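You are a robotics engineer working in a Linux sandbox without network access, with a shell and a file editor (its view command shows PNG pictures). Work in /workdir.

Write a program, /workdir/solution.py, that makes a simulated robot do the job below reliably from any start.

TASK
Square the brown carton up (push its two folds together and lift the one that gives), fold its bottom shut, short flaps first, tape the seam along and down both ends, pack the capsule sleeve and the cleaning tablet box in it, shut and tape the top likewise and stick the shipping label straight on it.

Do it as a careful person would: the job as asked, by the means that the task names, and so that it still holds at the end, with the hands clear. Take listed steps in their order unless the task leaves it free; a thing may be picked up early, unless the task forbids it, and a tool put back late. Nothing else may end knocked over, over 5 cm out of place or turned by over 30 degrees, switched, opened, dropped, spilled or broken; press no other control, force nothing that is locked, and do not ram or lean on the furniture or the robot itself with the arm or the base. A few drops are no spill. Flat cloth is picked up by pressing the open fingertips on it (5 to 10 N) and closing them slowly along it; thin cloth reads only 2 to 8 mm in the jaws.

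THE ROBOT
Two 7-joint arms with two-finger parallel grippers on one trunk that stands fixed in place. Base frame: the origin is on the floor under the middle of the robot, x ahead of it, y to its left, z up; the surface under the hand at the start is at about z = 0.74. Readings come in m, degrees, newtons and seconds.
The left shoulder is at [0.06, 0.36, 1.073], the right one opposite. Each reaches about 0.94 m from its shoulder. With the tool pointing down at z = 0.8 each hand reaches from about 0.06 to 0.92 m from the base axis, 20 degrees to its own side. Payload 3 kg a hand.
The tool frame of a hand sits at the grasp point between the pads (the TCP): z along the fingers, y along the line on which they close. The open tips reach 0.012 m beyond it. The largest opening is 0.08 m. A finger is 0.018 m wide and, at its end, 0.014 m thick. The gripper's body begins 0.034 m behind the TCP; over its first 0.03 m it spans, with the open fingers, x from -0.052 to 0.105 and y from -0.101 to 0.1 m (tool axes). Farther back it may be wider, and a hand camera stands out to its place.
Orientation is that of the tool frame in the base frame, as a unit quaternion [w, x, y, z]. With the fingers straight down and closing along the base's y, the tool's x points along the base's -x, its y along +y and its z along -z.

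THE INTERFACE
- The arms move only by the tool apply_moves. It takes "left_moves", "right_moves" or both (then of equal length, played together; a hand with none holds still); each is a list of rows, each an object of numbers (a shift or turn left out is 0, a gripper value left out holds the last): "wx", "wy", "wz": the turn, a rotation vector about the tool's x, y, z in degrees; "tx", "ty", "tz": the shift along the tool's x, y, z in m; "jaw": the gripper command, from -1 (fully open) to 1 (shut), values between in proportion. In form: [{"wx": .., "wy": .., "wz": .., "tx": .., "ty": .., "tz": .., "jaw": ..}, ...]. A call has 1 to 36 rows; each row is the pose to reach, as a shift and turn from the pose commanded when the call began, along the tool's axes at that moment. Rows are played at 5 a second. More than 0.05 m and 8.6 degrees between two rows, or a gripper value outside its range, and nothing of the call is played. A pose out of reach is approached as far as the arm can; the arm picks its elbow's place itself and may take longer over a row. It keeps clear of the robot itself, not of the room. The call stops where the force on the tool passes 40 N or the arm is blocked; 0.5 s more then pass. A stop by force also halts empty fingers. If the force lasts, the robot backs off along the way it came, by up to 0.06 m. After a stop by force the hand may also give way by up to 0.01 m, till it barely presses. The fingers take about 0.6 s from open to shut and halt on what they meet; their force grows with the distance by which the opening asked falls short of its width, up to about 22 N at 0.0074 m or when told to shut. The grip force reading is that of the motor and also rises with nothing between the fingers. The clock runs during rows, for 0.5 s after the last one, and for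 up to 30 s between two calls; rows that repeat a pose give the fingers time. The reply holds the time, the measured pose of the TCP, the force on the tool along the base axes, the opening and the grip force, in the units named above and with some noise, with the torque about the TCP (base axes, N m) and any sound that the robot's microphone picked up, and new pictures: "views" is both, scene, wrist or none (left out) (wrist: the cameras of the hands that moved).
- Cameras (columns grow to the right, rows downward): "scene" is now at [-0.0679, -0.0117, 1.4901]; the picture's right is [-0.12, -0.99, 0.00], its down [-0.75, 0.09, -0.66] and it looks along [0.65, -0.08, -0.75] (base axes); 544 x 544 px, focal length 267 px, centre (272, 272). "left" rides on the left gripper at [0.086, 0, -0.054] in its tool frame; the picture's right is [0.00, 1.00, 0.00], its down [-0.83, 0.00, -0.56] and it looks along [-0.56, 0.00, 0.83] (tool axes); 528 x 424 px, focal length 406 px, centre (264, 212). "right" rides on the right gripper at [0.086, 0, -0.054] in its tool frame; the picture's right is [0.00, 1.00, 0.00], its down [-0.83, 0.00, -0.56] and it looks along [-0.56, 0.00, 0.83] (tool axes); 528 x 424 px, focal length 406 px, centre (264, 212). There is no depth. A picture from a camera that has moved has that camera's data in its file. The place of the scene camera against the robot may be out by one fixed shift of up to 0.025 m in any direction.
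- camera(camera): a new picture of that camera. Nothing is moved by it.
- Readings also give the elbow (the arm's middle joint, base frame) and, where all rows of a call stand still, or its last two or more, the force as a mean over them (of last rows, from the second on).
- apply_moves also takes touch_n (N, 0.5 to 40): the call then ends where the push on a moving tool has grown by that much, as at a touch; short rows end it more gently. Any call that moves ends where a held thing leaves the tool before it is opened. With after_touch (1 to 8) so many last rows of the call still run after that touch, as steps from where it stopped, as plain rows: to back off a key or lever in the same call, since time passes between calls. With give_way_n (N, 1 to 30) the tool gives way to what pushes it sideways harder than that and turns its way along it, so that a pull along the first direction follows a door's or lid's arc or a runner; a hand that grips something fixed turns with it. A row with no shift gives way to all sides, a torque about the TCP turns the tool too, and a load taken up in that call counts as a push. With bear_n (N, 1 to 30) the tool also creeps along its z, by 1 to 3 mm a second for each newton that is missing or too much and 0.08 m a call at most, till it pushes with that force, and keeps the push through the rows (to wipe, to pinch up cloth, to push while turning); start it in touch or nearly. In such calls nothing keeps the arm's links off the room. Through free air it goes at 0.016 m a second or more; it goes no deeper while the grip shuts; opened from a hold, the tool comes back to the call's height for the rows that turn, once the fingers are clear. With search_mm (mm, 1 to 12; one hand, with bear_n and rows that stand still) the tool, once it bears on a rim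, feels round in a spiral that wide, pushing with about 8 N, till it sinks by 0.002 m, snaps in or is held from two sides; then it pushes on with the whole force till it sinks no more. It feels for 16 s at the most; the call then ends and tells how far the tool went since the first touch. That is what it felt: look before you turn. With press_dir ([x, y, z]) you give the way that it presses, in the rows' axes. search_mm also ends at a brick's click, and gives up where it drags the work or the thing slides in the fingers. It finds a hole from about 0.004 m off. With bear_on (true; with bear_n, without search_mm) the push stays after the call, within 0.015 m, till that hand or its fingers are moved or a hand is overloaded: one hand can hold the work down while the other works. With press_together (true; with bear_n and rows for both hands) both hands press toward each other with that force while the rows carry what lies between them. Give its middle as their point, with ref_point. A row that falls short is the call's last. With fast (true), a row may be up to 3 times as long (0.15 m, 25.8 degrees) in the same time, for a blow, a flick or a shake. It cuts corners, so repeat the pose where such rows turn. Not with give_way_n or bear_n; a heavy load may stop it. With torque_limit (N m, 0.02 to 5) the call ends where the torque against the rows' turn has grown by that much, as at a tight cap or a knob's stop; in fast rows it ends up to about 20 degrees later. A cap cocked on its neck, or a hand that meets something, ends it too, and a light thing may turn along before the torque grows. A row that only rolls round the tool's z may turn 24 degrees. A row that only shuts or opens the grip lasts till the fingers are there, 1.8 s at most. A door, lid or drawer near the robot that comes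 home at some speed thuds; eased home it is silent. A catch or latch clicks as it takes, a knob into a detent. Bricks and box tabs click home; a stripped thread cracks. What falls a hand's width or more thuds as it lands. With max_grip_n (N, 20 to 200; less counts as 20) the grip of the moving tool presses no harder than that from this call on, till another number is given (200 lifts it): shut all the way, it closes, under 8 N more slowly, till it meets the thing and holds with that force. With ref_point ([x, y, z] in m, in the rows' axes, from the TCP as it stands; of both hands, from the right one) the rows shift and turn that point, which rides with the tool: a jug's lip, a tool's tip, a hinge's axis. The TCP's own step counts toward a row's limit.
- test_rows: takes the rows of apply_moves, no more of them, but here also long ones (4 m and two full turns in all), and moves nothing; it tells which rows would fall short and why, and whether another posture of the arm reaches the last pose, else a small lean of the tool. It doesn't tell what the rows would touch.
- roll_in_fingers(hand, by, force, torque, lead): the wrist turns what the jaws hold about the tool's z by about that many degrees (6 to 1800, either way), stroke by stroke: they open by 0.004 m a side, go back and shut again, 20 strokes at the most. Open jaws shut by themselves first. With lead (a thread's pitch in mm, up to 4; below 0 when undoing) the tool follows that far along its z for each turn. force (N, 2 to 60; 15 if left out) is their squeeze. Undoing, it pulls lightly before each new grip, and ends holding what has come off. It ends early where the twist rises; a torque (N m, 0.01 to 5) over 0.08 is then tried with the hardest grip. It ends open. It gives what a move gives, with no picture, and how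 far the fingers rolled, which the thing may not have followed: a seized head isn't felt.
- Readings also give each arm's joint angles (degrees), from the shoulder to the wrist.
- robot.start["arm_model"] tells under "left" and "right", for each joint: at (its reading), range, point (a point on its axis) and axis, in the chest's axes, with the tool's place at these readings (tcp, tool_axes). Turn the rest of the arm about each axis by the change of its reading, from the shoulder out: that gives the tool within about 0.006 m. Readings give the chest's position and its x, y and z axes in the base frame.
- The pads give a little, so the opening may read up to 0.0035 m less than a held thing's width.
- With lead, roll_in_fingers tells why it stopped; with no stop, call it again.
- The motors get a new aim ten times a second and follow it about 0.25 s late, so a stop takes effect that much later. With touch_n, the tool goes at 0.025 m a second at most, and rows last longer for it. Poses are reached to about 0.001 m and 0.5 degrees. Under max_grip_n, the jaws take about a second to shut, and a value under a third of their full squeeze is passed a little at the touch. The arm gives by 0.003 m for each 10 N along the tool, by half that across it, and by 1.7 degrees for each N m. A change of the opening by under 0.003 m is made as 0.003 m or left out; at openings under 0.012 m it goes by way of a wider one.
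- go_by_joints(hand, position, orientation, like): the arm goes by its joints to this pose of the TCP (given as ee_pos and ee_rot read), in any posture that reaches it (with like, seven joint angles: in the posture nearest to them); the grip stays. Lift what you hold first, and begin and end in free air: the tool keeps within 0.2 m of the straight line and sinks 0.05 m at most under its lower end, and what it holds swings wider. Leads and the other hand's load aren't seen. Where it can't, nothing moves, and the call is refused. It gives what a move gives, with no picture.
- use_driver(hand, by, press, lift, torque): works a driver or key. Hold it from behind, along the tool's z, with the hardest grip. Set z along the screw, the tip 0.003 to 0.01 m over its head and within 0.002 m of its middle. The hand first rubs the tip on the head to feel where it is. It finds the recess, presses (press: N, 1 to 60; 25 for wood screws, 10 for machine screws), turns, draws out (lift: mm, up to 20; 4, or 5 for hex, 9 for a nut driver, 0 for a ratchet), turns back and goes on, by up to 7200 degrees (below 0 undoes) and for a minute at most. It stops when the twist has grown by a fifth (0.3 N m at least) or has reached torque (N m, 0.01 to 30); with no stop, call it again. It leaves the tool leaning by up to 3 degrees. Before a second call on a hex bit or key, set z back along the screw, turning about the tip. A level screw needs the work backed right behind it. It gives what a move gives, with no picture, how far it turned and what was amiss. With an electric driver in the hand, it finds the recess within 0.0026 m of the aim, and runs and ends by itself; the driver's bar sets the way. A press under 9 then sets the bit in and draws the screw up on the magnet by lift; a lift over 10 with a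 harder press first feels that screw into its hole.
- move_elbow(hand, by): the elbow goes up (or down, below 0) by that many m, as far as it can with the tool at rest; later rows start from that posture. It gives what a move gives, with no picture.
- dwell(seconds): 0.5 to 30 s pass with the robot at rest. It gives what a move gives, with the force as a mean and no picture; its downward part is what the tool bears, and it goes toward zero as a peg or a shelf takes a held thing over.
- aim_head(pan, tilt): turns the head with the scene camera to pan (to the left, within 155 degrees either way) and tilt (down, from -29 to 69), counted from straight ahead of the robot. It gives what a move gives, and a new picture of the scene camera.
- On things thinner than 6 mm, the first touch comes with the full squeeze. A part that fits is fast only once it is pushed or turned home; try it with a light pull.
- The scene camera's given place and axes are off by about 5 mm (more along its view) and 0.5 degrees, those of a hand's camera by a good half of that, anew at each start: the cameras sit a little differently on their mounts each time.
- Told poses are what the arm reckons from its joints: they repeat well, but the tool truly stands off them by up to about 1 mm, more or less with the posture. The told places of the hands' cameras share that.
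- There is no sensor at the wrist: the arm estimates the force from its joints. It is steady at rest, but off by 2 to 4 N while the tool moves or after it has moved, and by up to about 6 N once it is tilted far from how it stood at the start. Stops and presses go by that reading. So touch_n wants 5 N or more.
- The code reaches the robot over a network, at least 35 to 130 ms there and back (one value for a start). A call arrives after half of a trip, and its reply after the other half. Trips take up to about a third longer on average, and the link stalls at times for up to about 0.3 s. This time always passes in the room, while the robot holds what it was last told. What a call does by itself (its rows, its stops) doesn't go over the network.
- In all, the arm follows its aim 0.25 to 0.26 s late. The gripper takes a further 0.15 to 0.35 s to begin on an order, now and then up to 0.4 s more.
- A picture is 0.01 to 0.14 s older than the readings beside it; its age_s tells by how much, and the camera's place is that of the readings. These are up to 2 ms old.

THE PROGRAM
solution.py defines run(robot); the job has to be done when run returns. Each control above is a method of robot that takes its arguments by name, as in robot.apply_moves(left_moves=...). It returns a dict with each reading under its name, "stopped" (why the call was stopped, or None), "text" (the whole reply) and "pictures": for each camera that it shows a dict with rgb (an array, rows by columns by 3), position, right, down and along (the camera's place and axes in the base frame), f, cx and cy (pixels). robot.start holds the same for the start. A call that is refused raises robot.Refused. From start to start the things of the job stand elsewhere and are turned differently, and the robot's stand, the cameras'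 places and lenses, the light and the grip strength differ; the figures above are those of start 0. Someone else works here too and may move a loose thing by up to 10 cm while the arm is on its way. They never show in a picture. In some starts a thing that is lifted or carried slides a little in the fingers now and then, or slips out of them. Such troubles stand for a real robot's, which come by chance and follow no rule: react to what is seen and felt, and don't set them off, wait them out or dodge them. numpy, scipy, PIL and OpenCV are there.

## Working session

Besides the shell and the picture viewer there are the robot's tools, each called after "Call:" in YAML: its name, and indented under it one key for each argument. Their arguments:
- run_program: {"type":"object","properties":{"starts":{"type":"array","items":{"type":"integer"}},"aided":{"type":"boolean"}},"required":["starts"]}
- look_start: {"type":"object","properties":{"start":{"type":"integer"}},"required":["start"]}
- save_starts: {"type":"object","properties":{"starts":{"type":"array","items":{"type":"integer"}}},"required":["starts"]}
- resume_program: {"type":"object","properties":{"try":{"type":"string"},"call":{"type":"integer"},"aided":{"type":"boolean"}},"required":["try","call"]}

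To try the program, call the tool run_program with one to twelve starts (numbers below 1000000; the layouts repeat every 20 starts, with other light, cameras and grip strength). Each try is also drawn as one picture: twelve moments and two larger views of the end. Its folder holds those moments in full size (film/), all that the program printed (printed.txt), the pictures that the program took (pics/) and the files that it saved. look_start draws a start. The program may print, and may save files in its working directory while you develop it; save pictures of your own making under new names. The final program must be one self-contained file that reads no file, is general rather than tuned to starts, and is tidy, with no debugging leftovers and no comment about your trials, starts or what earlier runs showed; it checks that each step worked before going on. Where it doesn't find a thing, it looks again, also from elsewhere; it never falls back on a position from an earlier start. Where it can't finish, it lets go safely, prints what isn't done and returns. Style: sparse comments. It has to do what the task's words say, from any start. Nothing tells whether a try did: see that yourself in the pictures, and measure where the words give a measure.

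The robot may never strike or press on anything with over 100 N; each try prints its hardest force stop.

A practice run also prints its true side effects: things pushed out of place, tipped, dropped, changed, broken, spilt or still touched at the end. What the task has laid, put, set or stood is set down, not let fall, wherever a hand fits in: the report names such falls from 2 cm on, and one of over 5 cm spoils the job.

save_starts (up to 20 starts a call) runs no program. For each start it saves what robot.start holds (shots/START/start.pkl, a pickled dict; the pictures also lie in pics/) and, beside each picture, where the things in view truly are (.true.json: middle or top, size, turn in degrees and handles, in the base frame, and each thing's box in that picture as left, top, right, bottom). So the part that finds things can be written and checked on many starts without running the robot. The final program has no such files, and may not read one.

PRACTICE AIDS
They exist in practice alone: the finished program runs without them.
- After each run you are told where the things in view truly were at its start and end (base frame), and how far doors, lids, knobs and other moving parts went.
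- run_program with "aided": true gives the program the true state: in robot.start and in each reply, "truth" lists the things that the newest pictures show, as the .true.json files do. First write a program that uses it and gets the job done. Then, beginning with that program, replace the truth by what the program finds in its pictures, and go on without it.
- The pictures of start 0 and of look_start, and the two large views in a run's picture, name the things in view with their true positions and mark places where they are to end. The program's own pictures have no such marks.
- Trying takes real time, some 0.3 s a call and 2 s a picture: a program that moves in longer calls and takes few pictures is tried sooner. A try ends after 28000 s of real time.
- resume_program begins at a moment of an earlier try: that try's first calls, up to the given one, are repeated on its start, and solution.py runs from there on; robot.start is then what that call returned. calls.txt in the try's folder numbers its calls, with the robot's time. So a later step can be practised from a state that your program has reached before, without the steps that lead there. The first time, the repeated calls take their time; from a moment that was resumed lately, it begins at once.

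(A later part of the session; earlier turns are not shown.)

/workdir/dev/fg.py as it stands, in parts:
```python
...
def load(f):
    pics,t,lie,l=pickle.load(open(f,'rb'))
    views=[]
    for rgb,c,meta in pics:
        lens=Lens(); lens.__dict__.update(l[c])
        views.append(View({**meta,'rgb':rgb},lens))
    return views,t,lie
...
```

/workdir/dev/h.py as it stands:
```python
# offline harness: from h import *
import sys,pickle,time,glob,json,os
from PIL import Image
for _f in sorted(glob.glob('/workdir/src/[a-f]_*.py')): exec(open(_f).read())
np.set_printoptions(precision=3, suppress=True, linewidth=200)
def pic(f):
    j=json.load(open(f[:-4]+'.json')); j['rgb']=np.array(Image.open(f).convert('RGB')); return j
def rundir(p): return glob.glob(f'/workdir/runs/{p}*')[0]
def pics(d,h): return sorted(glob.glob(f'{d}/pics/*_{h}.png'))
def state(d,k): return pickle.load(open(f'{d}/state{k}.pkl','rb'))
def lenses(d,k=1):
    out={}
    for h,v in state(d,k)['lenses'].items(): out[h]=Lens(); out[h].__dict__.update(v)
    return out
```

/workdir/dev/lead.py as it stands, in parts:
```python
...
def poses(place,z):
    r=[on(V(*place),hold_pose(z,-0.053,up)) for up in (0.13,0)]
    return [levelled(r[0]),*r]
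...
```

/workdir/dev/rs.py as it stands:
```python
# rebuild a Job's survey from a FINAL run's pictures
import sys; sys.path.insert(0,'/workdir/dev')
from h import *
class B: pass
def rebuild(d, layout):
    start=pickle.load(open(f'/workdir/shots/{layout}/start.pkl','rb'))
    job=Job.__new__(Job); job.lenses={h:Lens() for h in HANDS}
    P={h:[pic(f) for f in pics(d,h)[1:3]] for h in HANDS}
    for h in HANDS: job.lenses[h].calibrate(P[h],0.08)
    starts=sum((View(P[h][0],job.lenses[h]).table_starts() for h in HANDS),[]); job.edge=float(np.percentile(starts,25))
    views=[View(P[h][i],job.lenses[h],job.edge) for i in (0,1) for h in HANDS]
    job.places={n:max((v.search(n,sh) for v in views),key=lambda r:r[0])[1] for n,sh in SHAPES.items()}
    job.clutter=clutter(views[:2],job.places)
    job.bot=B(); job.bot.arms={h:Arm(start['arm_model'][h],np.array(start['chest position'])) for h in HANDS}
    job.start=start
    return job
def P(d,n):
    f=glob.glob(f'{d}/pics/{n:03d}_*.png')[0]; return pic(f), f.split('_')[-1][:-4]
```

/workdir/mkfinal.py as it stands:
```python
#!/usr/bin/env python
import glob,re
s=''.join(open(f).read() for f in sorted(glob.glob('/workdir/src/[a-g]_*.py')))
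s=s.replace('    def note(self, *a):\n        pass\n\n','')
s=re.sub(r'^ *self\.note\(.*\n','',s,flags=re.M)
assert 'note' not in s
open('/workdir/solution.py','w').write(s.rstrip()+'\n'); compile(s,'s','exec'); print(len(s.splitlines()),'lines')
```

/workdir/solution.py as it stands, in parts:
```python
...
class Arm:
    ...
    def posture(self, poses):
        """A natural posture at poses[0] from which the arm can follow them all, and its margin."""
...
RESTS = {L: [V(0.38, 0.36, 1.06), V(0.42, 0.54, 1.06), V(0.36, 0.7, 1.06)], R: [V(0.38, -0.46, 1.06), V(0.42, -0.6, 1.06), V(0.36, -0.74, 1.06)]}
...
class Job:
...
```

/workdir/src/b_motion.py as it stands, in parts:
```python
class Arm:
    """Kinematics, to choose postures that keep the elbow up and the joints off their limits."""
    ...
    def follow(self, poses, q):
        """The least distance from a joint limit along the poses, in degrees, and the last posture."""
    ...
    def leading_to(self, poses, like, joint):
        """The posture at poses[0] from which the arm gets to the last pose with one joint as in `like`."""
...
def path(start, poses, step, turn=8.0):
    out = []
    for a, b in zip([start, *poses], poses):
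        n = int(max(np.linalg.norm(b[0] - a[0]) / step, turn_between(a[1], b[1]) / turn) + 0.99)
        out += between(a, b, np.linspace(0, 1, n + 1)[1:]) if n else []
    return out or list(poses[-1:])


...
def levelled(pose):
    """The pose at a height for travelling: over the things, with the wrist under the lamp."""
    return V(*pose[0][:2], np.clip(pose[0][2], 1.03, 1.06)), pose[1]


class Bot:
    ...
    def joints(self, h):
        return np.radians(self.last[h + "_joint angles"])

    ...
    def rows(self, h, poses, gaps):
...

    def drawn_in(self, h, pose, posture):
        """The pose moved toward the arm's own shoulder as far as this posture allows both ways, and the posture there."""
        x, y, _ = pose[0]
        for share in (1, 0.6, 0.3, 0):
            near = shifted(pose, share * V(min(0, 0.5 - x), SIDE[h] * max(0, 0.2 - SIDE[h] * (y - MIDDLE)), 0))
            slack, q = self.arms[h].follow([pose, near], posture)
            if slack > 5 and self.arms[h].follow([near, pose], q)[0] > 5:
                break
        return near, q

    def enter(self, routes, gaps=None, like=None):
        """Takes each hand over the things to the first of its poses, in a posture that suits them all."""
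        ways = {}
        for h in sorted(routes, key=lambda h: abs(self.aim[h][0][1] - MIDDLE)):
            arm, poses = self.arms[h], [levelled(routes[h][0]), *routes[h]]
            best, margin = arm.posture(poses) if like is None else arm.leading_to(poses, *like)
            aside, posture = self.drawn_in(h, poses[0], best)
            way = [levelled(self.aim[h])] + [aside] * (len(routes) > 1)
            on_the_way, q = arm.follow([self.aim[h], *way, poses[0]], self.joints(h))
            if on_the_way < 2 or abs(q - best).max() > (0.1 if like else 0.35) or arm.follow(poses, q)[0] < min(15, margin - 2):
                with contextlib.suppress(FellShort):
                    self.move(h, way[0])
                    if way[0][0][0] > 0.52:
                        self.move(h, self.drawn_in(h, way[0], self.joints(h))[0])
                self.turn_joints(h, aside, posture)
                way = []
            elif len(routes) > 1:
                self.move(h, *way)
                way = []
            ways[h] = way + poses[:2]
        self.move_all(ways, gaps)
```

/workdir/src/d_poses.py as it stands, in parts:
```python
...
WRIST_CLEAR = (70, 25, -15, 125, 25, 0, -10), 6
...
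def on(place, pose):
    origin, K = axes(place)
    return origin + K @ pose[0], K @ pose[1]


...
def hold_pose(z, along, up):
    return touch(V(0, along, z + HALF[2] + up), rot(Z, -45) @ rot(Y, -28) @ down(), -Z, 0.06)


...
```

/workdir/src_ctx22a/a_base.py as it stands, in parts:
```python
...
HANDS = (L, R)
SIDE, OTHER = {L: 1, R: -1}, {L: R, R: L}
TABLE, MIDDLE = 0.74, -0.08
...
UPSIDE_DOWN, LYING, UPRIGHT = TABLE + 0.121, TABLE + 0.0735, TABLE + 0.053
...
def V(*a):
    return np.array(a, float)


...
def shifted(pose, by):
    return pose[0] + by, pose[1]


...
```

Call:
resume_program:
  try: "178_start12001"
  call: 163
  aided: true

```text
start 12001: the program ran to its end; ended at 788 s after 161 calls; force stops 0; side effects: none; picture: runs/181_start12001/film.png
truly, at the start (base frame, m): capsule sleeve middle [0.601, 0.11, 0.76], turned -64.0 degrees; brown carton inside top [0.351, 0.055, 0.813], turned -68.0 degrees; cleaning tablet box middle [0.61, -0.183, 0.757], turned -57.0 degrees; shipping label middle [0.474, 0.31, 0.815], turned -96.0 degrees; long dark post middle [0.565, 0.455, 0.832], turned -90.0 degrees; leaflet middle [0.801, -0.138, 0.873], turned -97.0 degrees; brown carton back top flap middle [0.525, -0.025, 0.751], turned to 0.0 degrees (shut 90.0, open 0.0); long dark post middle [0.565, 0.505, 0.832], turned -90.0 degrees; brown carton back wall middle [0.445, -0.058, 0.751], turned to 178.0 degrees (shut 90.0, open 0.0); label feeder middle [0.5, 0.307, 0.777], turned -96.0 degrees; short pale post middle [0.565, 0.555, 0.818], turned -90.0 degrees; brown carton back bottom flap middle [0.365, -0.09, 0.751], turned to 0.0 degrees (shut 90.0, open 0.0); red tape gun middle [0.421, -0.337, 0.769], turned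 2.0 degrees; brass thumb nut middle [0.485, 0.46, 0.75], turned -90.0 degrees; short pale post middle [0.565, 0.605, 0.818], turned -90.0 degrees; brass thumb nut middle [0.485, 0.515, 0.75], turned -90.0 degrees
truly, at the end (base frame, m): brown carton middle [0.34, -0.061, 0.861], turned -85.0 degrees; capsule sleeve middle [0.702, 0.36, 0.76], turned -60.0 degrees; brown carton inside top [0.411, -0.055, 0.906], turned -85.0 degrees; cleaning tablet box middle [0.66, 0.241, 0.757], turned -60.0 degrees; shipping label middle [0.474, 0.311, 0.815], turned -96.0 degrees; brown carton left bottom flap middle [0.404, 0.008, 0.908], turned to 90.8 degrees (shut 90.0, open 0.0); brown carton right bottom flap middle [0.419, -0.124, 0.907], turned to 92.1 degrees (shut 90.0, open 0.0); brown carton left wall middle [0.403, 0.044, 0.861], turned to 87.3 degrees (shut 90.0, open 0.0); brown carton right wall middle [0.421, -0.159, 0.861], turned to 87.3 degrees (shut 90.0, open 0.0); brown carton front bottom flap middle [0.375, -0.058, 0.912], turned to 90.4 degrees (shut 90.0, open 0.0); brown carton back bottom flap middle [0.448, -0.058, 0.912], turned to 90.4 degrees (shut 90.0, open 0.0); brown carton left top flap middle [0.403, 0.044, 0.779], turned to -0.0 degrees (shut 90.0, open 0.0); brown carton right top flap middle [0.42, -0.159, 0.779], turned to 0.0 degrees (shut 90.0, open 0.0); brown carton back wall middle [0.483, -0.055, 0.861], turned to 92.7 degrees (shut 90.0, open 0.0); brown carton front top flap middle [0.339, -0.061, 0.775], turned to -0.9 degrees (shut 90.0, open 0.0); brown carton back top flap middle [0.482, -0.055, 0.775], turned to 1.9 degrees (shut 90.0, open 0.0)
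truly, parts that move: brown carton back top flap turns from 90 (shut) to 0 (open) degrees: 0 at the start, 0 to 1.9 on the way, 1.9 at the end; brown carton back wall turns from 90 (shut) to 0 (open) degrees: 178 at the start, 92.7 to 178 on the way, 92.7 at the end; brown carton back bottom flap turns from 90 (shut) to 0 (open) degrees: 0 at the start, 0 to 90.4 on the way, 90.4 at the end; brown carton left bottom flap turns from 90 (shut) to 0 (open) degrees: 90.8 at the start, 90.8 to 90.8 on the way, 90.8 at the end; brown carton front bottom flap turns from 90 (shut) to 0 (open) degrees: 53.2 at the start, 53.2 to 90.4 on the way, 90.4 at the end; brown carton right bottom flap turns from 90 (shut) to 0 (open) degrees: 92.1 at the start, 92.1 to 92.1 on the way, 92.1 at the end; brown carton front top flap turns from 90 (shut) to 0 (open) degrees: 0.7 at the start, -1.5 to 1.5 on the way, -0.9 at the end; brown carton left wall turns from 90 (shut) to 0 (open) degrees: 87.2 at the start, 87.2 to 87.3 on the way, 87.3 at the end
allen 175 0.377 0.281 -44 z0.763 p-2 r176 m0.83 4 | true 0.380 0.282 -43 z0.761 tilt 176
  ! 184 stopped in row 14 (right hand): the force on the tool changed by as much as was asked; the commanded
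  MOVED gun calls 184 185 t470 [0.436 0.207 0.769] [0.411 0.143 0.769] tcp 0.05>0.05
  fallen 199 0.315 0.165 -4 z0.765 p-1 r177 m0.63 3 | true 0.316 0.165 -3 z0.761 tilt 176
  righting 0.0220 [-0.4 0.1 0. ]
  MOVED gun calls 207 208 t528 [0.409 0.142 0.767] [0.565 0.128 0.909] tcp 0.13>0.14
  righting 0.0220 [ 1 0 -4]
  MOVED gun calls 208 209 t536 [0.565 0.128 0.909] [ 0.571 -0.294  0.95 ] tcp 0.14>0.14
  MOVED gun calls 209 210 t540 [ 0.571 -0.294  0.95 ] [ 0.674 -0.334  0.952] tcp 0.14>0.14
  righting 0.0220 [ 0 -2 -5]
  MOVED gun calls 210 211 t547 [ 0.674 -0.334  0.952] [ 0.588 -0.338  0.8  ] tcp 0.14>0.14
  MOVED gun calls 211 212 t549 [ 0.588 -0.338  0.8  ] [ 0.584 -0.338  0.77 ] tcp 0.14>0.14
  righting 0.0220 [ 1.  0.3 -0.2]
  fallen 229 0.490 -0.363 4 z0.769 p1 r2 m0.93 4 | true 0.491 -0.361 3 z0.769 tilt 0
  tap 0.490 -0.363 [3.5] m0.86 err -1 -2 0.5 
  confirm car [0 6 0] 0.6667
  hold [ 164 -38 -111 127 -84  33  69] [-3 2 11] 0.2000
  confirm tap [-3 0 0] 0.8346
  ! 246 right hand out of reach, approached as far as the arm can: row 23 (row 23: the arm would meet the other arm; short by 0.015 m and 0.0 degrees)
Trouble in the step 'tape the bottom': the right arm fell short
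  TROUBLE c246 ['tape', 'move', 'move_all', 'play']
[(array([ 0.42 , -0.117,  0.928]), [163.4, -38.1, -110.7, 126.9, -84.3, 33.2, 69.1]), (array([0.408, 0.13 , 1.069]), [32.7, 50.9, 12.6, 55.8, 40.8, 128.7, 57.1])]
  ! 256 stopped in row 7 (right hand): the force on the tool changed by as much as was asked; the commanded 
  car 0.409 -0.055 [ 5.6 85.  50. ] m0.91 err -1 1 0.5 bb53 bw93 lb91 lw87
  tap 0.478 -0.361 [2.8] m0.85 err -1 -2 0.8 
  confirm car [ 0 5 -1] 0.6512
  hold [101 20 -43 135 30  5 -6] [-2 2 11] 0.1000
  confirm tap [-2 0 0] 0.8398
  gun [ 23 54 32 61 27 123 59] 36.9000
  roll [ 0 8 -4] heard: rip, rip
  roll [ 0 1 -5] heard: rip
  roll [ 0 1 -4] 
  slid -0.0017 10.1000
  roll [-1 3 13] heard: rip, rip
  roll [-1 3 5] heard: rip, rip, rip, rip
  hold2 [-5 7 22]
  roll [ 0 -10 -1] heard: rip
  SLID 308 gun [-37.  18.  12.] [-38.  14.  12.] 94.0 91
  roll [ 0 -8 -2] heard: rip
  SLID 309 gun [-38.  14.  12.] [-36.  17.  11.] 94.0 89
  roll [-1 2 -3] heard: snap
  car 0.410 -0.058 [ 5.4 90.  90. ] m0.92 err -1 -1 0.6 bb90 bw93 lb91 lw87
  tails [0.471 0.271]
END 7
```

```bash
cd /workdir && cp final_v12.py solution.py; grep -n "^  J\|refused\|hold\|fallen\|tap \|TROUBLE" runs/181_start12001/log.txt | cut -c1-170 | sed -n '12,50p'; grep -h "  hold \[" runs/1[3-8]*/log.txt | awk '{print $2,$3,$4,$5}' | sed 's/\[ */[/' | awk '{gsub(/\[/,""); print int($1/10)*10}' | sort -n | uniq -c
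```

```text
25:  J 227 r 16 -15 2 137 0 58 88 > 4 -18 -4 140 -2 58 -179 low 1.05 lamp 0.06
26:  fallen 229 0.490 -0.363 4 z0.769 p1 r2 m0.93 4 | true 0.491 -0.361 3 z0.769 tilt 0
27:  tap 0.490 -0.363 [3.5] m0.86 err -1 -2 0.5 
28:  J 234 l -10 -42 10 158 7 64 -6 > 87 -50 -57 156 -60 41 31 low 1.04 lamp 0.18
30:  hold [ 164 -38 -111 127 -84  33  69] [-3 2 11] 0.2000
31:  confirm tap [-3 0 0] 0.8346
33:  TROUBLE c246 ['tape', 'move', 'move_all', 'play']
36:  J 261 r 16 -23 -17 154 -11 32 5 > -15 -38 -2 156 -1 62 -16 low 1.02 lamp 0.95
37:  J 264 l 148 -35 -90 128 -69 41 57 > -2 -42 2 158 2 64 -1 low 1.02 lamp 0.13
38:  J 267 l -2 -42 2 158 2 64 -1 > 38 -26 -3 146 13 69 26 low 1.04 lamp 0.15
40:  tap 0.478 -0.361 [2.8] m0.85 err -1 -2 0.8 
41:  J 275 l 18 -43 -17 158 -12 65 11 > 150 13 -97 132 14 23 6 low 0.94 lamp 0.12
43:  hold [101 20 -43 135 30  5 -6] [-2 2 11] 0.1000
44:  confirm tap [-2 0 0] 0.8398
52:  hold2 [-5 7 22]
58:  J 317 l 161 30 -109 145 53 26 -28 > 38 -26 -3 146 13 69 25 low 0.87 lamp 0.15
      4 50
      7 60
     13 70
     23 80
     18 90
      4 100
      1 150
      1 160
```

```bash
cd /workdir && grep -B6 "  hold \[ *1[56]" runs/1[3-8]*/log.txt | grep " J .* l \|hold" | cut -c1-170; grep -h -B6 "  hold \[" runs/1[5-7]*/log.txt | grep " J .* l \|hold" | cut -c1-100 | tail -24; cat > dev/hold2.py <<'EOF'
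import sys,time; sys.path.insert(0,'/workdir/dev')
from rs import *
start=pickle.load(open('/workdir/runs/178_start12001/state6.pkl','rb'))['start']
bot=Bot.__new__(Bot); bot.arms={h:Arm(start['arm_model'][h],np.array(start['chest position'])) for h in HANDS}
for z in (UPSIDE_DOWN,UPRIGHT):
  for place in [(0.416,-0.062,2.2),(0.409,-0.055,5.6),(0.40,-0.06,0),(0.425,-0.05,4),(0.44,-0.04,-4),(0.45,-0.07,0),(0.43,-0.02,0),(0.47,-0.05,0)]:
    route=[on(V(*place),hold_pose(z,-0.053,up)) for up in (0.13,0)]; poses=[levelled(route[0]),*route]; arm=bot.arms[L]
    best,m=arm.leading_to(poses,*WRIST_CLEAR); aside,q=bot.drawn_in(L,poses[0],best)
    print(round(z,3),place,np.degrees(best).round(),round(m),'| aside',aside[0].round(2),np.degrees(q).round(), '| back', np.degrees(arm.follow([aside,*poses],q)[1]).round())
EOF
python dev/hold2.py
```

```text
runs/166_start8016/log.txt-  J 146 l 46 -12 0 134 17 65 35 > -2 -42 2 158 2 64 -2 low 1.04 lamp 0.12
runs/166_start8016/log.txt-  J 152 l -2 -42 2 158 2 64 -2 > 87 -52 -57 156 -60 41 29 low 1.04 lamp 0.18
runs/166_start8016/log.txt:  hold [ 158 -38 -108 131 -86  32  68] [-1 0 12] 0.0000
runs/181_start12001/log.txt-  J 234 l -10 -42 10 158 7 64 -6 > 87 -50 -57 156 -60 41 31 low 1.04 lamp 0.18
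runs/181_start12001/log.txt:  hold [ 164 -38 -111 127 -84  33  69] [-3 2 11] 0.2000
  hold [ 91 29 -35 119 30 12 -5] [-1 3 10] 0.0000
  J 587 l 18 -44 -17 158 -13 65 11 > 83 -33 -58 153 -51 25 25 low 1.01 lamp 0.17
  hold [ 83 37 -26 116 38  5 -12] [0 4 7] 0.0000
  J 208 l -2 -42 2 158 2 64 -2 > 81 -42 -53 155 -50 33 22 low 1.04 lamp 0.18
  hold [ 93 25 -35 124 34  9 -13] [-2 -1 11] 0.0000
  J 409 l 56 0 -7 120 17 66 38 > -2 -42 2 158 2 64 -2 low 1.04 lamp 0.08
  J 415 l -2 -42 2 158 2 64 -2 > 79 -35 -54 157 -48 25 20 low 1.01 lamp 0.17
  hold [ 79 32 -20 121 36  1 -15] [-1 0 9] 0.1000
  J 146 l 46 -12 0 134 17 65 35 > -2 -42 2 158 2 64 -2 low 1.04 lamp 0.12
  J 152 l -2 -42 2 158 2 64 -2 > 87 -52 -57 156 -60 41 29 low 1.04 lamp 0.18
  hold [ 158 -38 -108 131 -86  32  68] [-1 0 12] 0.0000
  J 185 l 142 -35 -87 132 -69 38 54 > -2 -42 2 158 2 64 -2 low 1.01 lamp 0.14
  J 188 l -2 -42 2 158 2 64 -2 > 38 -26 -3 146 13 69 26 low 1.04 lamp 0.15
  J 196 l 18 -44 -17 158 -12 65 11 > 161 14 -108 136 19 22 -2 low 0.92 lamp 0.13
  hold [100 16 -42 138 34  3 -14] [-4 4 13] 0.0000
  J 161 l 5 -42 -5 158 -3 64 3 > 80 -43 -52 156 -49 33 20 low 1.04 lamp 0.18
  hold [ 90 18 -33 134 33  4 -17] [ 1 3 12] 0.1000
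  J 143 l 48 -1 6 121 17 64 41 > -2 -42 2 158 2 64 -2 low 1.04 lamp 0.10
  J 149 l -2 -42 2 158 2 64 -2 > 115 -8 -63 134 -26 23 28 low 1.04 lamp 0.13
  hold [ 95 26 -36 123 29 10 -5] [ 0 -3 8] 0.1000
  J 209 l -2 -42 2 158 2 64 -1 > 39 -27 -4 147 13 69 26 low 1.04 lamp 0.15
  J 213 l 45 -3 8 123 18 64 41 > -3 -42 2 158 2 64 -2 low 1.04 lamp 0.10
  J 219 l -3 -42 2 158 2 64 -2 > 122 17 -67 121 16 26 6 low 0.99 lamp 0.10
  hold [101 28 -41 123 34 11 -6] [1 0 8] 0.1000
0.861 (0.416, -0.062, 2.2) [136.  -4. -83. 131. -21.  23.  27.] 28 | aside [0.42 0.12 1.06] [ 85. -49. -56. 156. -58.  39.  30.] | back [ 164.  -34. -114.  127.  -81.   29.   68.]
0.861 (0.409, -0.055, 5.6) [152.  12. -99. 133.  11.  22.   7.] 12 | aside [ 0.42 -0.11  1.06] [152.  12. -99. 133.  11.  22.   7.] | back [ 99.  18. -42. 136.  25.   5.  -2.]
0.861 (0.4, -0.06, 0) [129.  -9. -75. 132. -30.  25.  32.] 35 | aside [0.4  0.12 1.06] [ 84. -52. -54. 158. -59.  40.  29.] | back [ 164.  -32. -114.  130.  -81.   27.   68.]
0.861 (0.425, -0.05, 4) [ 152.    6. -100.  132.    1.   22.   11.] 12 | aside [ 0.43 -0.1   1.06] [ 152.    6. -100.  132.    1.   22.   11.] | back [ 94.  18. -38. 134.  29.   5. -10.]
0.861 (0.44, -0.04, -4) [ 78.  -2. -28. 133.  -4.  21.   4.] 35 | aside [0.44 0.12 1.06] [ 63. -32. -36. 157. -20.  24.  -5.] | back [ 72.  14. -18. 136.  26.   3. -19.]
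0.861 (0.45, -0.07, 0) [ 98.   5. -47. 127.   1.  22.   6.] 39 | aside [0.45 0.12 1.06] [ 77. -35. -50. 154. -40.  28.  13.] | back [ 89.  22. -34. 128.  38.   8. -22.]
0.861 (0.43, -0.02, 0) [104.  -8. -55. 136. -21.  22.  20.] 34 | aside [0.43 0.12 1.06] [ 79. -41. -51. 156. -47.  31.  19.] | back [ 91.  15. -35. 138.  39.   3. -25.]
0.861 (0.47, -0.05, 0) [ 84.   4. -35. 127.   1.  22.   4.] 38 | aside [0.47 0.12 1.06] [ 68. -27. -42. 152. -23.  23.  -1.] | back [ 76.  19. -24. 129.  29.   6. -18.]
0.793 (0.416, -0.062, 2.2) [120.   5. -67. 133.  -2.  18.  13.] 28 | aside [0.42 0.12 1.03] [ 83. -42. -57. 158. -59.  31.  30.] | back [ 78.  27. -17. 130.  45.  -3. -24.]
0.793 (0.409, -0.055, 5.6) [138.  10. -85. 134.   6.  18.  11.] 25 | aside [ 0.42 -0.11  1.03] [138.  10. -85. 134.   6.  18.  11.] | back [ 80.  26. -20. 133.  35.  -4. -11.]
0.793 (0.4, -0.06, 0) [126.   0. -72. 135. -13.  17.  20.] 27 | aside [0.4  0.12 1.03] [ 84. -47. -57. 160. -61.  34.  30.] | back [ 164.  -32. -114.  130.  -82.   27.   68.]
0.793 (0.425, -0.05, 4) [122.   5. -71. 134.  -3.  17.  15.] 28 | aside [0.43 0.12 1.03] [ 83. -40. -58. 156. -58.  30.  31.] | back [ 76.  26. -17. 131.  44.  -4. -23.]
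0.793 (0.44, -0.04, -4) [ 72.   1. -22. 134.  -1.  17.   2.] 26 | aside [0.44 0.12 1.03] [ 59. -26. -31. 159. -11.  17. -12.] | back [ 55.  24.   0. 134.  27.  -6. -22.]
0.793 (0.45, -0.07, 0) [ 90.   8. -38. 128.   4.  18.   5.] 30 | aside [0.45 0.12 1.03] [ 72. -28. -47. 156. -32.  19.   7.] | back [ 71.  29. -14. 126.  42.  -1. -27.]
0.793 (0.43, -0.02, 0) [ 94.  -3. -46. 138. -12.  16.  14.] 25 | aside [0.43 0.12 1.03] [ 73. -33. -48. 158. -41.  22.  15.] | back [ 61.  23.  -3. 135.  49.  -7. -36.]
0.793 (0.47, -0.05, 0) [ 77.   6. -28. 129.   3.  18.   2.] 29 | aside [0.47 0.12 1.03] [ 64. -22. -38. 154. -13.  17.  -8.] | back [ 60.  27.  -7. 128.  30.  -3. -21.]
```

```bash
cd /workdir && grep -H "fell short" runs/1[5-7]*/printed.txt | cut -c1-120 | sort | uniq -c; cat > dev/hold3.py <<'EOF'
import sys,time; sys.path.insert(0,'/workdir/dev')
from rs import *
start=pickle.load(open('/workdir/runs/178_start12001/state6.pkl','rb'))['start']
arm=Arm(start['arm_model'][L],np.array(start['chest position']))
rng=np.random.default_rng(0); rows=[]
for i in range(160):
    z=(UPSIDE_DOWN,UPRIGHT)[i%2]; place=V(rng.uniform(0.40,0.48),rng.uniform(-0.09,-0.02),rng.uniform(-7,7))
    route=[on(place,hold_pose(z,-0.053,up)) for up in (0.13,0)]; poses=[levelled(route[0]),*route]
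    best,m=arm.leading_to(poses,*WRIST_CLEAR); x,y,_=poses[0][0]; end=arm.follow(poses,best)[1]; out=[]
    for share in (1,0.6,0.3,0):
        near=shifted(poses[0],share*V(min(0,0.5-x),max(0,0.2-(y-MIDDLE)),0))
        s,q=arm.follow([poses[0],near],best); s2,b=arm.follow([near,poses[0]],q); e=arm.follow(poses,b)[1]
        out.append((min(s,s2)>5,np.degrees(abs(b-best).max()),np.degrees(abs(e-end).max()),np.degrees(e[4])))
    first=next((k for k,o in enumerate(out) if o[0]),3)
    rows.append((place,z,first,out,np.degrees(end[4])))
bad=[r for r in rows if r[3][r[2]][3]<0]
print('bad',len(bad),'of',len(rows),'direct bad',sum(r[4]<0 for r in rows),'shares',np.bincount([r[2] for r in rows]))
for r in bad[:14]: print(r[0],round(r[1],2),r[2],[(int(a),round(b),round(c),round(d)) for a,b,c,d in r[3]])
good=[r for r in rows if r[3][r[2]][3]>=0]
print('good: first-pose diff',np.percentile([r[3][r[2]][1] for r in good],[50,90,100]),'end diff',np.percentile([r[3][r[2]][2] for r in good],[50,90,100]))
EOF
python dev/hold3.py
```

```text
      6 runs/160_start8016/printed.txt:Trouble in the step 'stand it bottom up': the right arm fell short
      1 runs/166_start8016/printed.txt:Trouble in the step 'tape the bottom': the right arm fell short
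      8 runs/171_start10015/printed.txt:Trouble in the step 'stand it bottom up': the left arm fell short
      3 runs/175_start11011/printed.txt:Trouble in the step 'tape the bottom': the left arm fell short
      7 runs/178_start12001/printed.txt:Trouble in the step 'tape the bottom': the right arm fell short
      1 runs/179_start12001/printed.txt:Trouble the right arm fell short
bad 13 of 160 direct bad 5 shares [138   0   0  22]
[ 0.475 -0.033 -6.962] 0.79 0 [(1, 6, 8, -4), (1, 4, 6, -2), (1, 2, 3, 1), (1, 0, 0, 4)]
[ 0.41  -0.043  2.061] 0.79 0 [(1, 8, 122, -80), (1, 6, 122, -80), (1, 5, 122, -80), (1, 0, 0, 42)]
[ 0.439 -0.028  6.077] 0.86 3 [(0, 40, 135, 58), (0, 31, 125, 48), (0, 15, 110, 33), (1, 0, 0, -77)]
[ 0.433 -0.039  2.956] 0.86 0 [(1, 4, 111, -78), (1, 3, 1, 33), (1, 3, 2, 32), (1, 0, 0, 34)]
[ 0.439 -0.022  3.86 ] 0.86 0 [(1, 2, 109, -75), (1, 1, 1, 33), (1, 0, 1, 34), (1, 0, 0, 34)]
[ 0.415 -0.03   0.902] 0.86 0 [(1, 2, 0, -76), (1, 1, 0, -76), (1, 0, 0, -76), (1, 0, 0, -76)]
[ 0.432 -0.021  5.932] 0.86 3 [(0, 41, 138, 62), (0, 33, 129, 53), (0, 20, 112, 36), (0, 0, 0, -76)]
[ 0.412 -0.049  2.747] 0.79 0 [(1, 13, 124, -81), (1, 6, 0, 44), (1, 4, 0, 43), (1, 0, 0, 44)]
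[ 0.419 -0.038  2.012] 0.86 0 [(1, 1, 0, -77), (1, 2, 0, -77), (1, 3, 0, -77), (1, 0, 0, -77)]
[ 0.418 -0.041  2.74 ] 0.86 0 [(1, 1, 109, -78), (1, 0, 0, 31), (1, 1, 1, 29), (1, 0, 0, 30)]
[ 0.416 -0.022  2.396] 0.79 0 [(1, 3, 143, -99), (1, 2, 0, 44), (1, 1, 0, 44), (1, 0, 0, 44)]
[ 0.47  -0.027 -6.324] 0.79 0 [(1, 5, 7, -1), (1, 4, 5, 1), (1, 2, 3, 3), (1, 0, 0, 6)]
[ 0.416 -0.045  4.044] 0.86 3 [(0, 53, 150, 71), (0, 45, 140, 61), (0, 28, 120, 41), (0, 0, 0, -79)]
good: first-pose diff [ 4.515 13.209 18.613] end diff [ 4.081  9.471 13.617]
```

```bash
cd /workdir && python - <<'EOF'
def sub(p, *pairs):
    s=open(p).read()
    for a,b in pairs:
        assert s.count(a)==1,(p,a,s.count(a))
        s=s.replace(a,b)
    open(p,'w').write(s)
s=open('src/b_motion.py').read()
old=s[s.index("    def drawn_in"):s.index("    def enter(")]
sub('src/b_motion.py',(old,'''    def drawn_in(self, h, poses, posture):
        """The first pose moved toward the arm's shoulder, and the posture there: as far as it still leads to the same end."""
        arm, (x, y, _) = self.arms[h], poses[0][0]
        end = arm.follow(poses, posture)[1]
        for share in (1, 0.6, 0.3, 0):
            near = shifted(poses[0], share * V(min(0, 0.5 - x), SIDE[h] * max(0, 0.2 - SIDE[h] * (y - MIDDLE)), 0))
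            slack, q = arm.follow([poses[0], near], posture)
            slack_back, back = arm.follow([near, poses[0]], q)
            if min(slack, slack_back) > 5 and abs(arm.follow(poses, back)[1] - end).max() < 1:
                break
        return near, q

'''),("self.drawn_in(h, poses[0], best)","self.drawn_in(h, poses, best)"),("self.drawn_in(h, way[0], self.joints(h))","self.drawn_in(h, way[:1], self.joints(h))"))
EOF
cat > dev/hold4.py <<'EOF'
import sys,time; sys.path.insert(0,'/workdir/dev')
from rs import *
start=pickle.load(open('/workdir/runs/178_start12001/state6.pkl','rb'))['start']
bot=Bot.__new__(Bot); bot.arms={h:Arm(start['arm_model'][h],np.array(start['chest position'])) for h in HANDS}; arm=bot.arms[L]
rng=np.random.default_rng(0); bad=0; ys=[]; t=time.time()
places=[(UPSIDE_DOWN,V(0.416,-0.062,2.2))]+[((UPSIDE_DOWN,UPRIGHT)[i%2],V(rng.uniform(0.40,0.48),rng.uniform(-0.09,-0.02),rng.uniform(-7,7))) for i in range(160)]
for i,(z,place) in enumerate(places):
    route=[on(place,hold_pose(z,-0.053,up)) for up in (0.13,0)]; poses=[levelled(route[0]),*route]
    best,m=arm.leading_to(poses,*WRIST_CLEAR); aside,q=bot.drawn_in(L,poses,best); e=np.degrees(arm.follow([aside,*poses],q)[1])
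    ys.append(round((aside[0][1]-poses[0][0][1])/(0.12-poses[0][0][1]),1))
    if i==0 or e[4]<-20: print(place,round(z,2),ys[-1],e.round())
print(collections.Counter(ys),time.time()-t)
EOF
python dev/hold4.py; grep -h "bench" runs/1[4-6]*/log.txt | sed 's/.*bench//; s/flat.*//' | sort | uniq -c | sort -rn | head -24
```

```text
[ 0.416 -0.062  2.2  ] 0.86 0.3 [ 95.  19. -37. 134.  29.   5. -10.]
[ 0.439 -0.028  6.077] 0.86 0.0 [ 164.  -28. -119.  130.  -77.   23.   67.]
[ 0.415 -0.03   0.902] 0.86 1.0 [ 164.  -25. -118.  133.  -76.   20.   64.]
[ 0.432 -0.021  5.932] 0.86 0.0 [ 164.  -25. -120.  132.  -76.   21.   67.]
[ 0.419 -0.038  2.012] 0.86 1.0 [ 164.  -27. -117.  131.  -77.   22.   66.]
[ 0.416 -0.045  4.044] 0.86 0.0 [ 164.  -30. -116.  130.  -79.   26.   69.]
Counter({np.float64(1.0): 132, np.float64(0.0): 23, np.float64(0.6): 5, np.float64(0.3): 1}) 4.747208595275879
      2  [ 0.44 -0.13 -2.  ] 
      2  [ 0.42 -0.11 -2.  ] 
      1  [ 0.43 -0.1  -2.  ] 
      1  [ 0.42 -0.05 -8.  ] 
```

```bash
cd /workdir && ./mkfinal.py && cp solution.py final_v13.py && wc -l solution.py && python -m pyflakes solution.py 2>/dev/null | head; diff final_v12.py final_v13.py | grep -c '^[<>]'; grep -n "note(" solution.py | head -3
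```

```text
1844 lines
1844 solution.py
89
```

Call:
run_program:
  starts: [13010,13011,13012,13013,13014,13015,13016,13017,13018,13019]

```text
start 13010: the program ran to its end; ended at 958 s after 367 calls; force stops 0; side effects: none; picture: runs/182_start13010/film.png
truly, at the start (base frame, m): capsule sleeve middle [0.54, 0.107, 0.76], turned -180.0 degrees; brown carton inside top [0.4, -0.05, 0.813], turned -90.0 degrees; cleaning tablet box middle [0.628, -0.133, 0.757], turned -94.0 degrees; shipping label middle [0.595, 0.21, 0.815], turned -90.0 degrees; long dark post middle [0.615, 0.405, 0.832], turned -90.0 degrees; label feeder middle [0.621, 0.21, 0.777], turned -90.0 degrees; long dark post middle [0.615, 0.455, 0.832], turned -90.0 degrees; brown carton back top flap middle [0.531, -0.19, 0.751], turned to 0.0 degrees (shut 90.0, open 0.0); leaflet middle [0.819, -0.12, 0.873], turned -90.0 degrees; brown carton back wall middle [0.445, -0.19, 0.751], turned to 178.0 degrees (shut 90.0, open 0.0); short pale post middle [0.615, 0.505, 0.818], turned -90.0 degrees; brass thumb nut middle [0.535, 0.41, 0.75], turned -90.0 degrees; brown carton front top flap middle [0.531, -0.05, 0.742], turned to 0.0 degrees (shut 90.0, open 0.0); brown carton left top flap middle [0.527, -0.02, 0.748], turned to 0.0 degrees (shut 90.0, open 0.0); post rack middle [0.615, 0.48, 0.758], turned -90.0 degrees; red tape gun middle [0.509, -0.426, 0.769], turned 10.0 degrees
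truly, at the end (base frame, m): brown carton middle [0.49, -0.066, 0.792], turned -89.0 degrees; shipping label middle [0.445, -0.072, 0.845], turned 2.0 degrees; long dark post middle [0.615, 0.405, 0.832], turned -90.0 degrees; red tape gun middle [0.511, -0.426, 0.769], turned 11.0 degrees; long dark post middle [0.615, 0.455, 0.832], turned -90.0 degrees; folded orange t-shirt middle [0.522, -0.635, 0.791], turned -90.0 degrees; brass thumb nut middle [0.535, 0.41, 0.75], turned -90.0 degrees; pale shelf middle [0.42, 0.52, 0.745], turned -90.0 degrees; brass thumb nut middle [0.535, 0.465, 0.75], turned -90.0 degrees; folded orange t-shirt middle [0.522, -0.64, 0.771], turned -89.0 degrees; short pale post middle [0.615, 0.505, 0.818], turned -90.0 degrees; folded orange t-shirt middle [0.521, -0.633, 0.75], turned -91.0 degrees; short pale post middle [0.615, 0.555, 0.818], turned -90.0 degrees; brown carton right top flap middle [0.419, -0.133, 0.839], turned to 90.0 degrees (shut 90.0, open 0.0); brown carton right wall middle [0.42, -0.169, 0.792], turned to 89.8 degrees (shut 90.0, open 0.0); label feeder middle [0.621, 0.21, 0.777], turned -90.0 degrees
truly, parts that move: brown carton back top flap turns from 90 (shut) to 0 (open) degrees: 0 at the start, -111.8 to 90.3 on the way, 90.3 at the end; brown carton back wall turns from 90 (shut) to 0 (open) degrees: 178 at the start, 47.7 to 178 on the way, 90.2 at the end; brown carton front top flap turns from 90 (shut) to 0 (open) degrees: 0 at the start, -112 to 90.3 on the way, 90.3 at the end; brown carton left top flap turns from 90 (shut) to 0 (open) degrees: 0 at the start, 0 to 135.6 on the way, 90 at the end; brown carton back bottom flap turns from 90 (shut) to 0 (open) degrees: 0 at the start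, 0 to 90.4 on the way, 90 at the end; brown carton right wall turns from 90 (shut) to 0 (open) degrees: 2 at the start, 2 to 89.9 on the way, 89.8 at the end; brown carton left wall turns from 90 (shut) to 0 (open) degrees: 2 at the start, 2 to 132.3 on the way, 89.8 at the end; brown carton right bottom flap turns from 90 (shut) to 0 (open) degrees: -0 at the start, -0 to 150.8 on the way, 89.7 at the end
The job is done.

start 13011: the program ran to its end; ended at 1032 s after 403 calls; force stops 1, the hardest at 40 N; side effects: capsule sleeve was let fall 2 cm into its place; picture: runs/182_start13011/film.png
truly, at the start (base frame, m): brown carton middle [0.445, -0.1, 0.742], turned -90.0 degrees; capsule sleeve middle [0.482, 0.165, 0.76], turned -106.0 degrees; brown carton inside top [0.4, -0.1, 0.813], turned -90.0 degrees; cleaning tablet box middle [0.633, -0.168, 0.757], turned 64.0 degrees; shipping label middle [0.595, 0.16, 0.815], turned -90.0 degrees; long dark post middle [0.615, 0.355, 0.832], turned -90.0 degrees; label feeder middle [0.621, 0.16, 0.777], turned -90.0 degrees; long dark post middle [0.615, 0.405, 0.832], turned -90.0 degrees; brass thumb nut middle [0.535, 0.36, 0.75], turned -90.0 degrees; brown carton back top flap middle [0.531, -0.24, 0.751], turned to 0.0 degrees (shut 90.0, open 0.0); brown carton back wall middle [0.445, -0.24, 0.751], turned to 178.0 degrees (shut 90.0, open 0.0); short pale post middle [0.615, 0.455, 0.818], turned -90.0 degrees; brass thumb nut middle [0.535, 0.415, 0.75], turned -90.0 degrees; red tape gun middle [0.509, -0.476, 0.769], turned 10.0 degrees; post rack middle [0.615, 0.43, 0.758], turned -90.0 degrees; leaflet middle [0.819, -0.17, 0.873], turned -90.0 degrees
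truly, at the end (base frame, m): brown carton middle [0.49, -0.121, 0.792], turned -89.0 degrees; shipping label middle [0.445, -0.118, 0.845], turned 1.0 degrees; long dark post middle [0.615, 0.355, 0.832], turned -90.0 degrees; red tape gun middle [0.511, -0.477, 0.769], turned 10.0 degrees; long dark post middle [0.615, 0.405, 0.832], turned -90.0 degrees; pale shelf middle [0.42, 0.47, 0.745], turned -90.0 degrees; brown carton right top flap middle [0.419, -0.188, 0.839], turned to 90.0 degrees (shut 90.0, open 0.0); short pale post middle [0.615, 0.455, 0.818], turned -90.0 degrees; brown carton right wall middle [0.419, -0.224, 0.792], turned to 89.8 degrees (shut 90.0, open 0.0); short pale post middle [0.615, 0.505, 0.818], turned -90.0 degrees; folded orange t-shirt middle [0.521, -0.685, 0.791], turned -90.0 degrees; post rack middle [0.615, 0.43, 0.758], turned -90.0 degrees; folded orange t-shirt middle [0.522, -0.69, 0.771], turned -89.0 degrees; small carafe middle [0.445, 0.615, 0.774], turned -90.0 degrees; brown carton back top flap middle [0.382, -0.122, 0.843], turned to 90.3 degrees (shut 90.0, open 0.0); folded orange t-shirt middle [0.52, -0.683, 0.75], turned -91.0 degrees
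truly, parts that move: brown carton back top flap turns from 90 (shut) to 0 (open) degrees: 0 at the start, -111.3 to 90.3 on the way, 90.3 at the end; brown carton back wall turns from 90 (shut) to 0 (open) degrees: 178 at the start, 47 to 178 on the way, 90.2 at the end; brown carton back bottom flap turns from 90 (shut) to 0 (open) degrees: 0 at the start, 0 to 90.4 on the way, 90 at the end; brown carton front top flap turns from 90 (shut) to 0 (open) degrees: 0 at the start, -111.1 to 90.3 on the way, 90.3 at the end; brown carton left top flap turns from 90 (shut) to 0 (open) degrees: 0 at the start, 0 to 134.9 on the way, 90 at the end; brown carton left wall turns from 90 (shut) to 0 (open) degrees: 2 at the start, 2 to 133 on the way, 89.8 at the end; brown carton left bottom flap turns from 90 (shut) to 0 (open) degrees: 0 at the start, 0 to 145.8 on the way, 89.7 at the end; brown carton front bottom flap turns from 90 (shut) to 0 (open) degrees: 0 at the start, 0 to 90.4 on the way, 90 at the end
Trouble in the step 'fold the bottom's short flaps': the carton seems to have been moved
The job is done.

start 13012: the program ran to its end; ended at 1054 s after 415 calls; force stops 0; side effects: cleaning tablet box was let fall 2 cm into its place; picture: runs/182_start13012/film.png
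truly, at the start (base frame, m): brown carton middle [0.491, 0.02, 0.742], turned -80.0 degrees; capsule sleeve middle [0.693, -0.049, 0.76], turned -76.0 degrees; brown carton inside top [0.447, 0.013, 0.813], turned -80.0 degrees; cleaning tablet box middle [0.695, -0.269, 0.757], turned 94.0 degrees; shipping label middle [0.661, 0.229, 0.815], turned -123.0 degrees; red tape gun middle [0.616, -0.435, 0.769], turned -1.0 degrees; brown carton right wall middle [0.52, -0.147, 0.744], turned to 2.0 degrees (shut 90.0, open 0.0); brown carton right top flap middle [0.601, -0.133, 0.744], turned to -0.0 degrees (shut 90.0, open 0.0); brown carton back wall middle [0.515, -0.118, 0.751], turned to 178.0 degrees (shut 90.0, open 0.0); brown carton back top flap middle [0.6, -0.103, 0.751], turned to 0.0 degrees (shut 90.0, open 0.0); brown carton back bottom flap middle [0.43, -0.132, 0.751], turned to 0.0 degrees (shut 90.0, open 0.0); long dark post middle [0.665, 0.405, 0.832], turned -90.0 degrees; label feeder middle [0.683, 0.214, 0.777], turned -123.0 degrees; leaflet middle [0.853, -0.101, 0.873], turned -92.0 degrees; folded orange t-shirt middle [0.572, -0.635, 0.791], turned -90.0 degrees; brown carton left wall middle [0.485, 0.05, 0.748], turned to 2.0 degrees (shut 90.0, open 0.0)
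truly, at the end (base frame, m): brown carton middle [0.5, -0.088, 0.792], turned -90.0 degrees; shipping label middle [0.456, -0.094, 0.845], turned -180.0 degrees; pale shelf middle [0.47, 0.52, 0.745], turned -90.0 degrees; long dark post middle [0.665, 0.405, 0.832], turned -90.0 degrees; folded orange t-shirt middle [0.572, -0.636, 0.791], turned -90.0 degrees; brass thumb nut middle [0.585, 0.41, 0.75], turned -90.0 degrees; long dark post middle [0.665, 0.455, 0.832], turned -90.0 degrees; brown carton right top flap middle [0.428, -0.154, 0.839], turned to 90.0 degrees (shut 90.0, open 0.0); brown carton right wall middle [0.428, -0.19, 0.792], turned to 89.8 degrees (shut 90.0, open 0.0); brass thumb nut middle [0.585, 0.465, 0.75], turned -90.0 degrees; folded orange t-shirt middle [0.572, -0.64, 0.771], turned -89.0 degrees; red tape gun middle [0.618, -0.435, 0.769], turned -1.0 degrees; folded orange t-shirt middle [0.571, -0.634, 0.75], turned -91.0 degrees; short pale post middle [0.665, 0.555, 0.818], turned -90.0 degrees; brown carton back top flap middle [0.392, -0.088, 0.843], turned to 90.3 degrees (shut 90.0, open 0.0); post rack middle [0.665, 0.48, 0.758], turned -90.0 degrees
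truly, parts that move: brown carton right wall turns from 90 (shut) to 0 (open) degrees: 2 at the start, 2 to 89.9 on the way, 89.8 at the end; brown carton right top flap turns from 90 (shut) to 0 (open) degrees: -0 at the start, -0 to 90 on the way, 90 at the end; brown carton back wall turns from 90 (shut) to 0 (open) degrees: 178 at the start, 47.6 to 178 on the way, 90.2 at the end; brown carton back top flap turns from 90 (shut) to 0 (open) degrees: 0 at the start, -111.5 to 90.3 on the way, 90.3 at the end; brown carton back bottom flap turns from 90 (shut) to 0 (open) degrees: 0 at the start, 0 to 90.4 on the way, 90 at the end; brown carton left wall turns from 90 (shut) to 0 (open) degrees: 2 at the start, 2 to 132.4 on the way, 89.8 at the end; brown carton left top flap turns from 90 (shut) to 0 (open) degrees: 0 at the start, 0 to 135.6 on the way, 90 at the end; brown carton left bottom flap turns from 90 (shut) to 0 (open) degrees: 0 at the start, 0 to 152.3 on the way, 89.7 at the end
Trouble in the step 'tape the bottom': the tape didn't take
The job is done.

start 13013: the program ran to its end; ended at 1162 s after 457 calls; force stops 0; side effects: capsule sleeve was let fall 2 cm into its place; picture: runs/182_start13013/film.png
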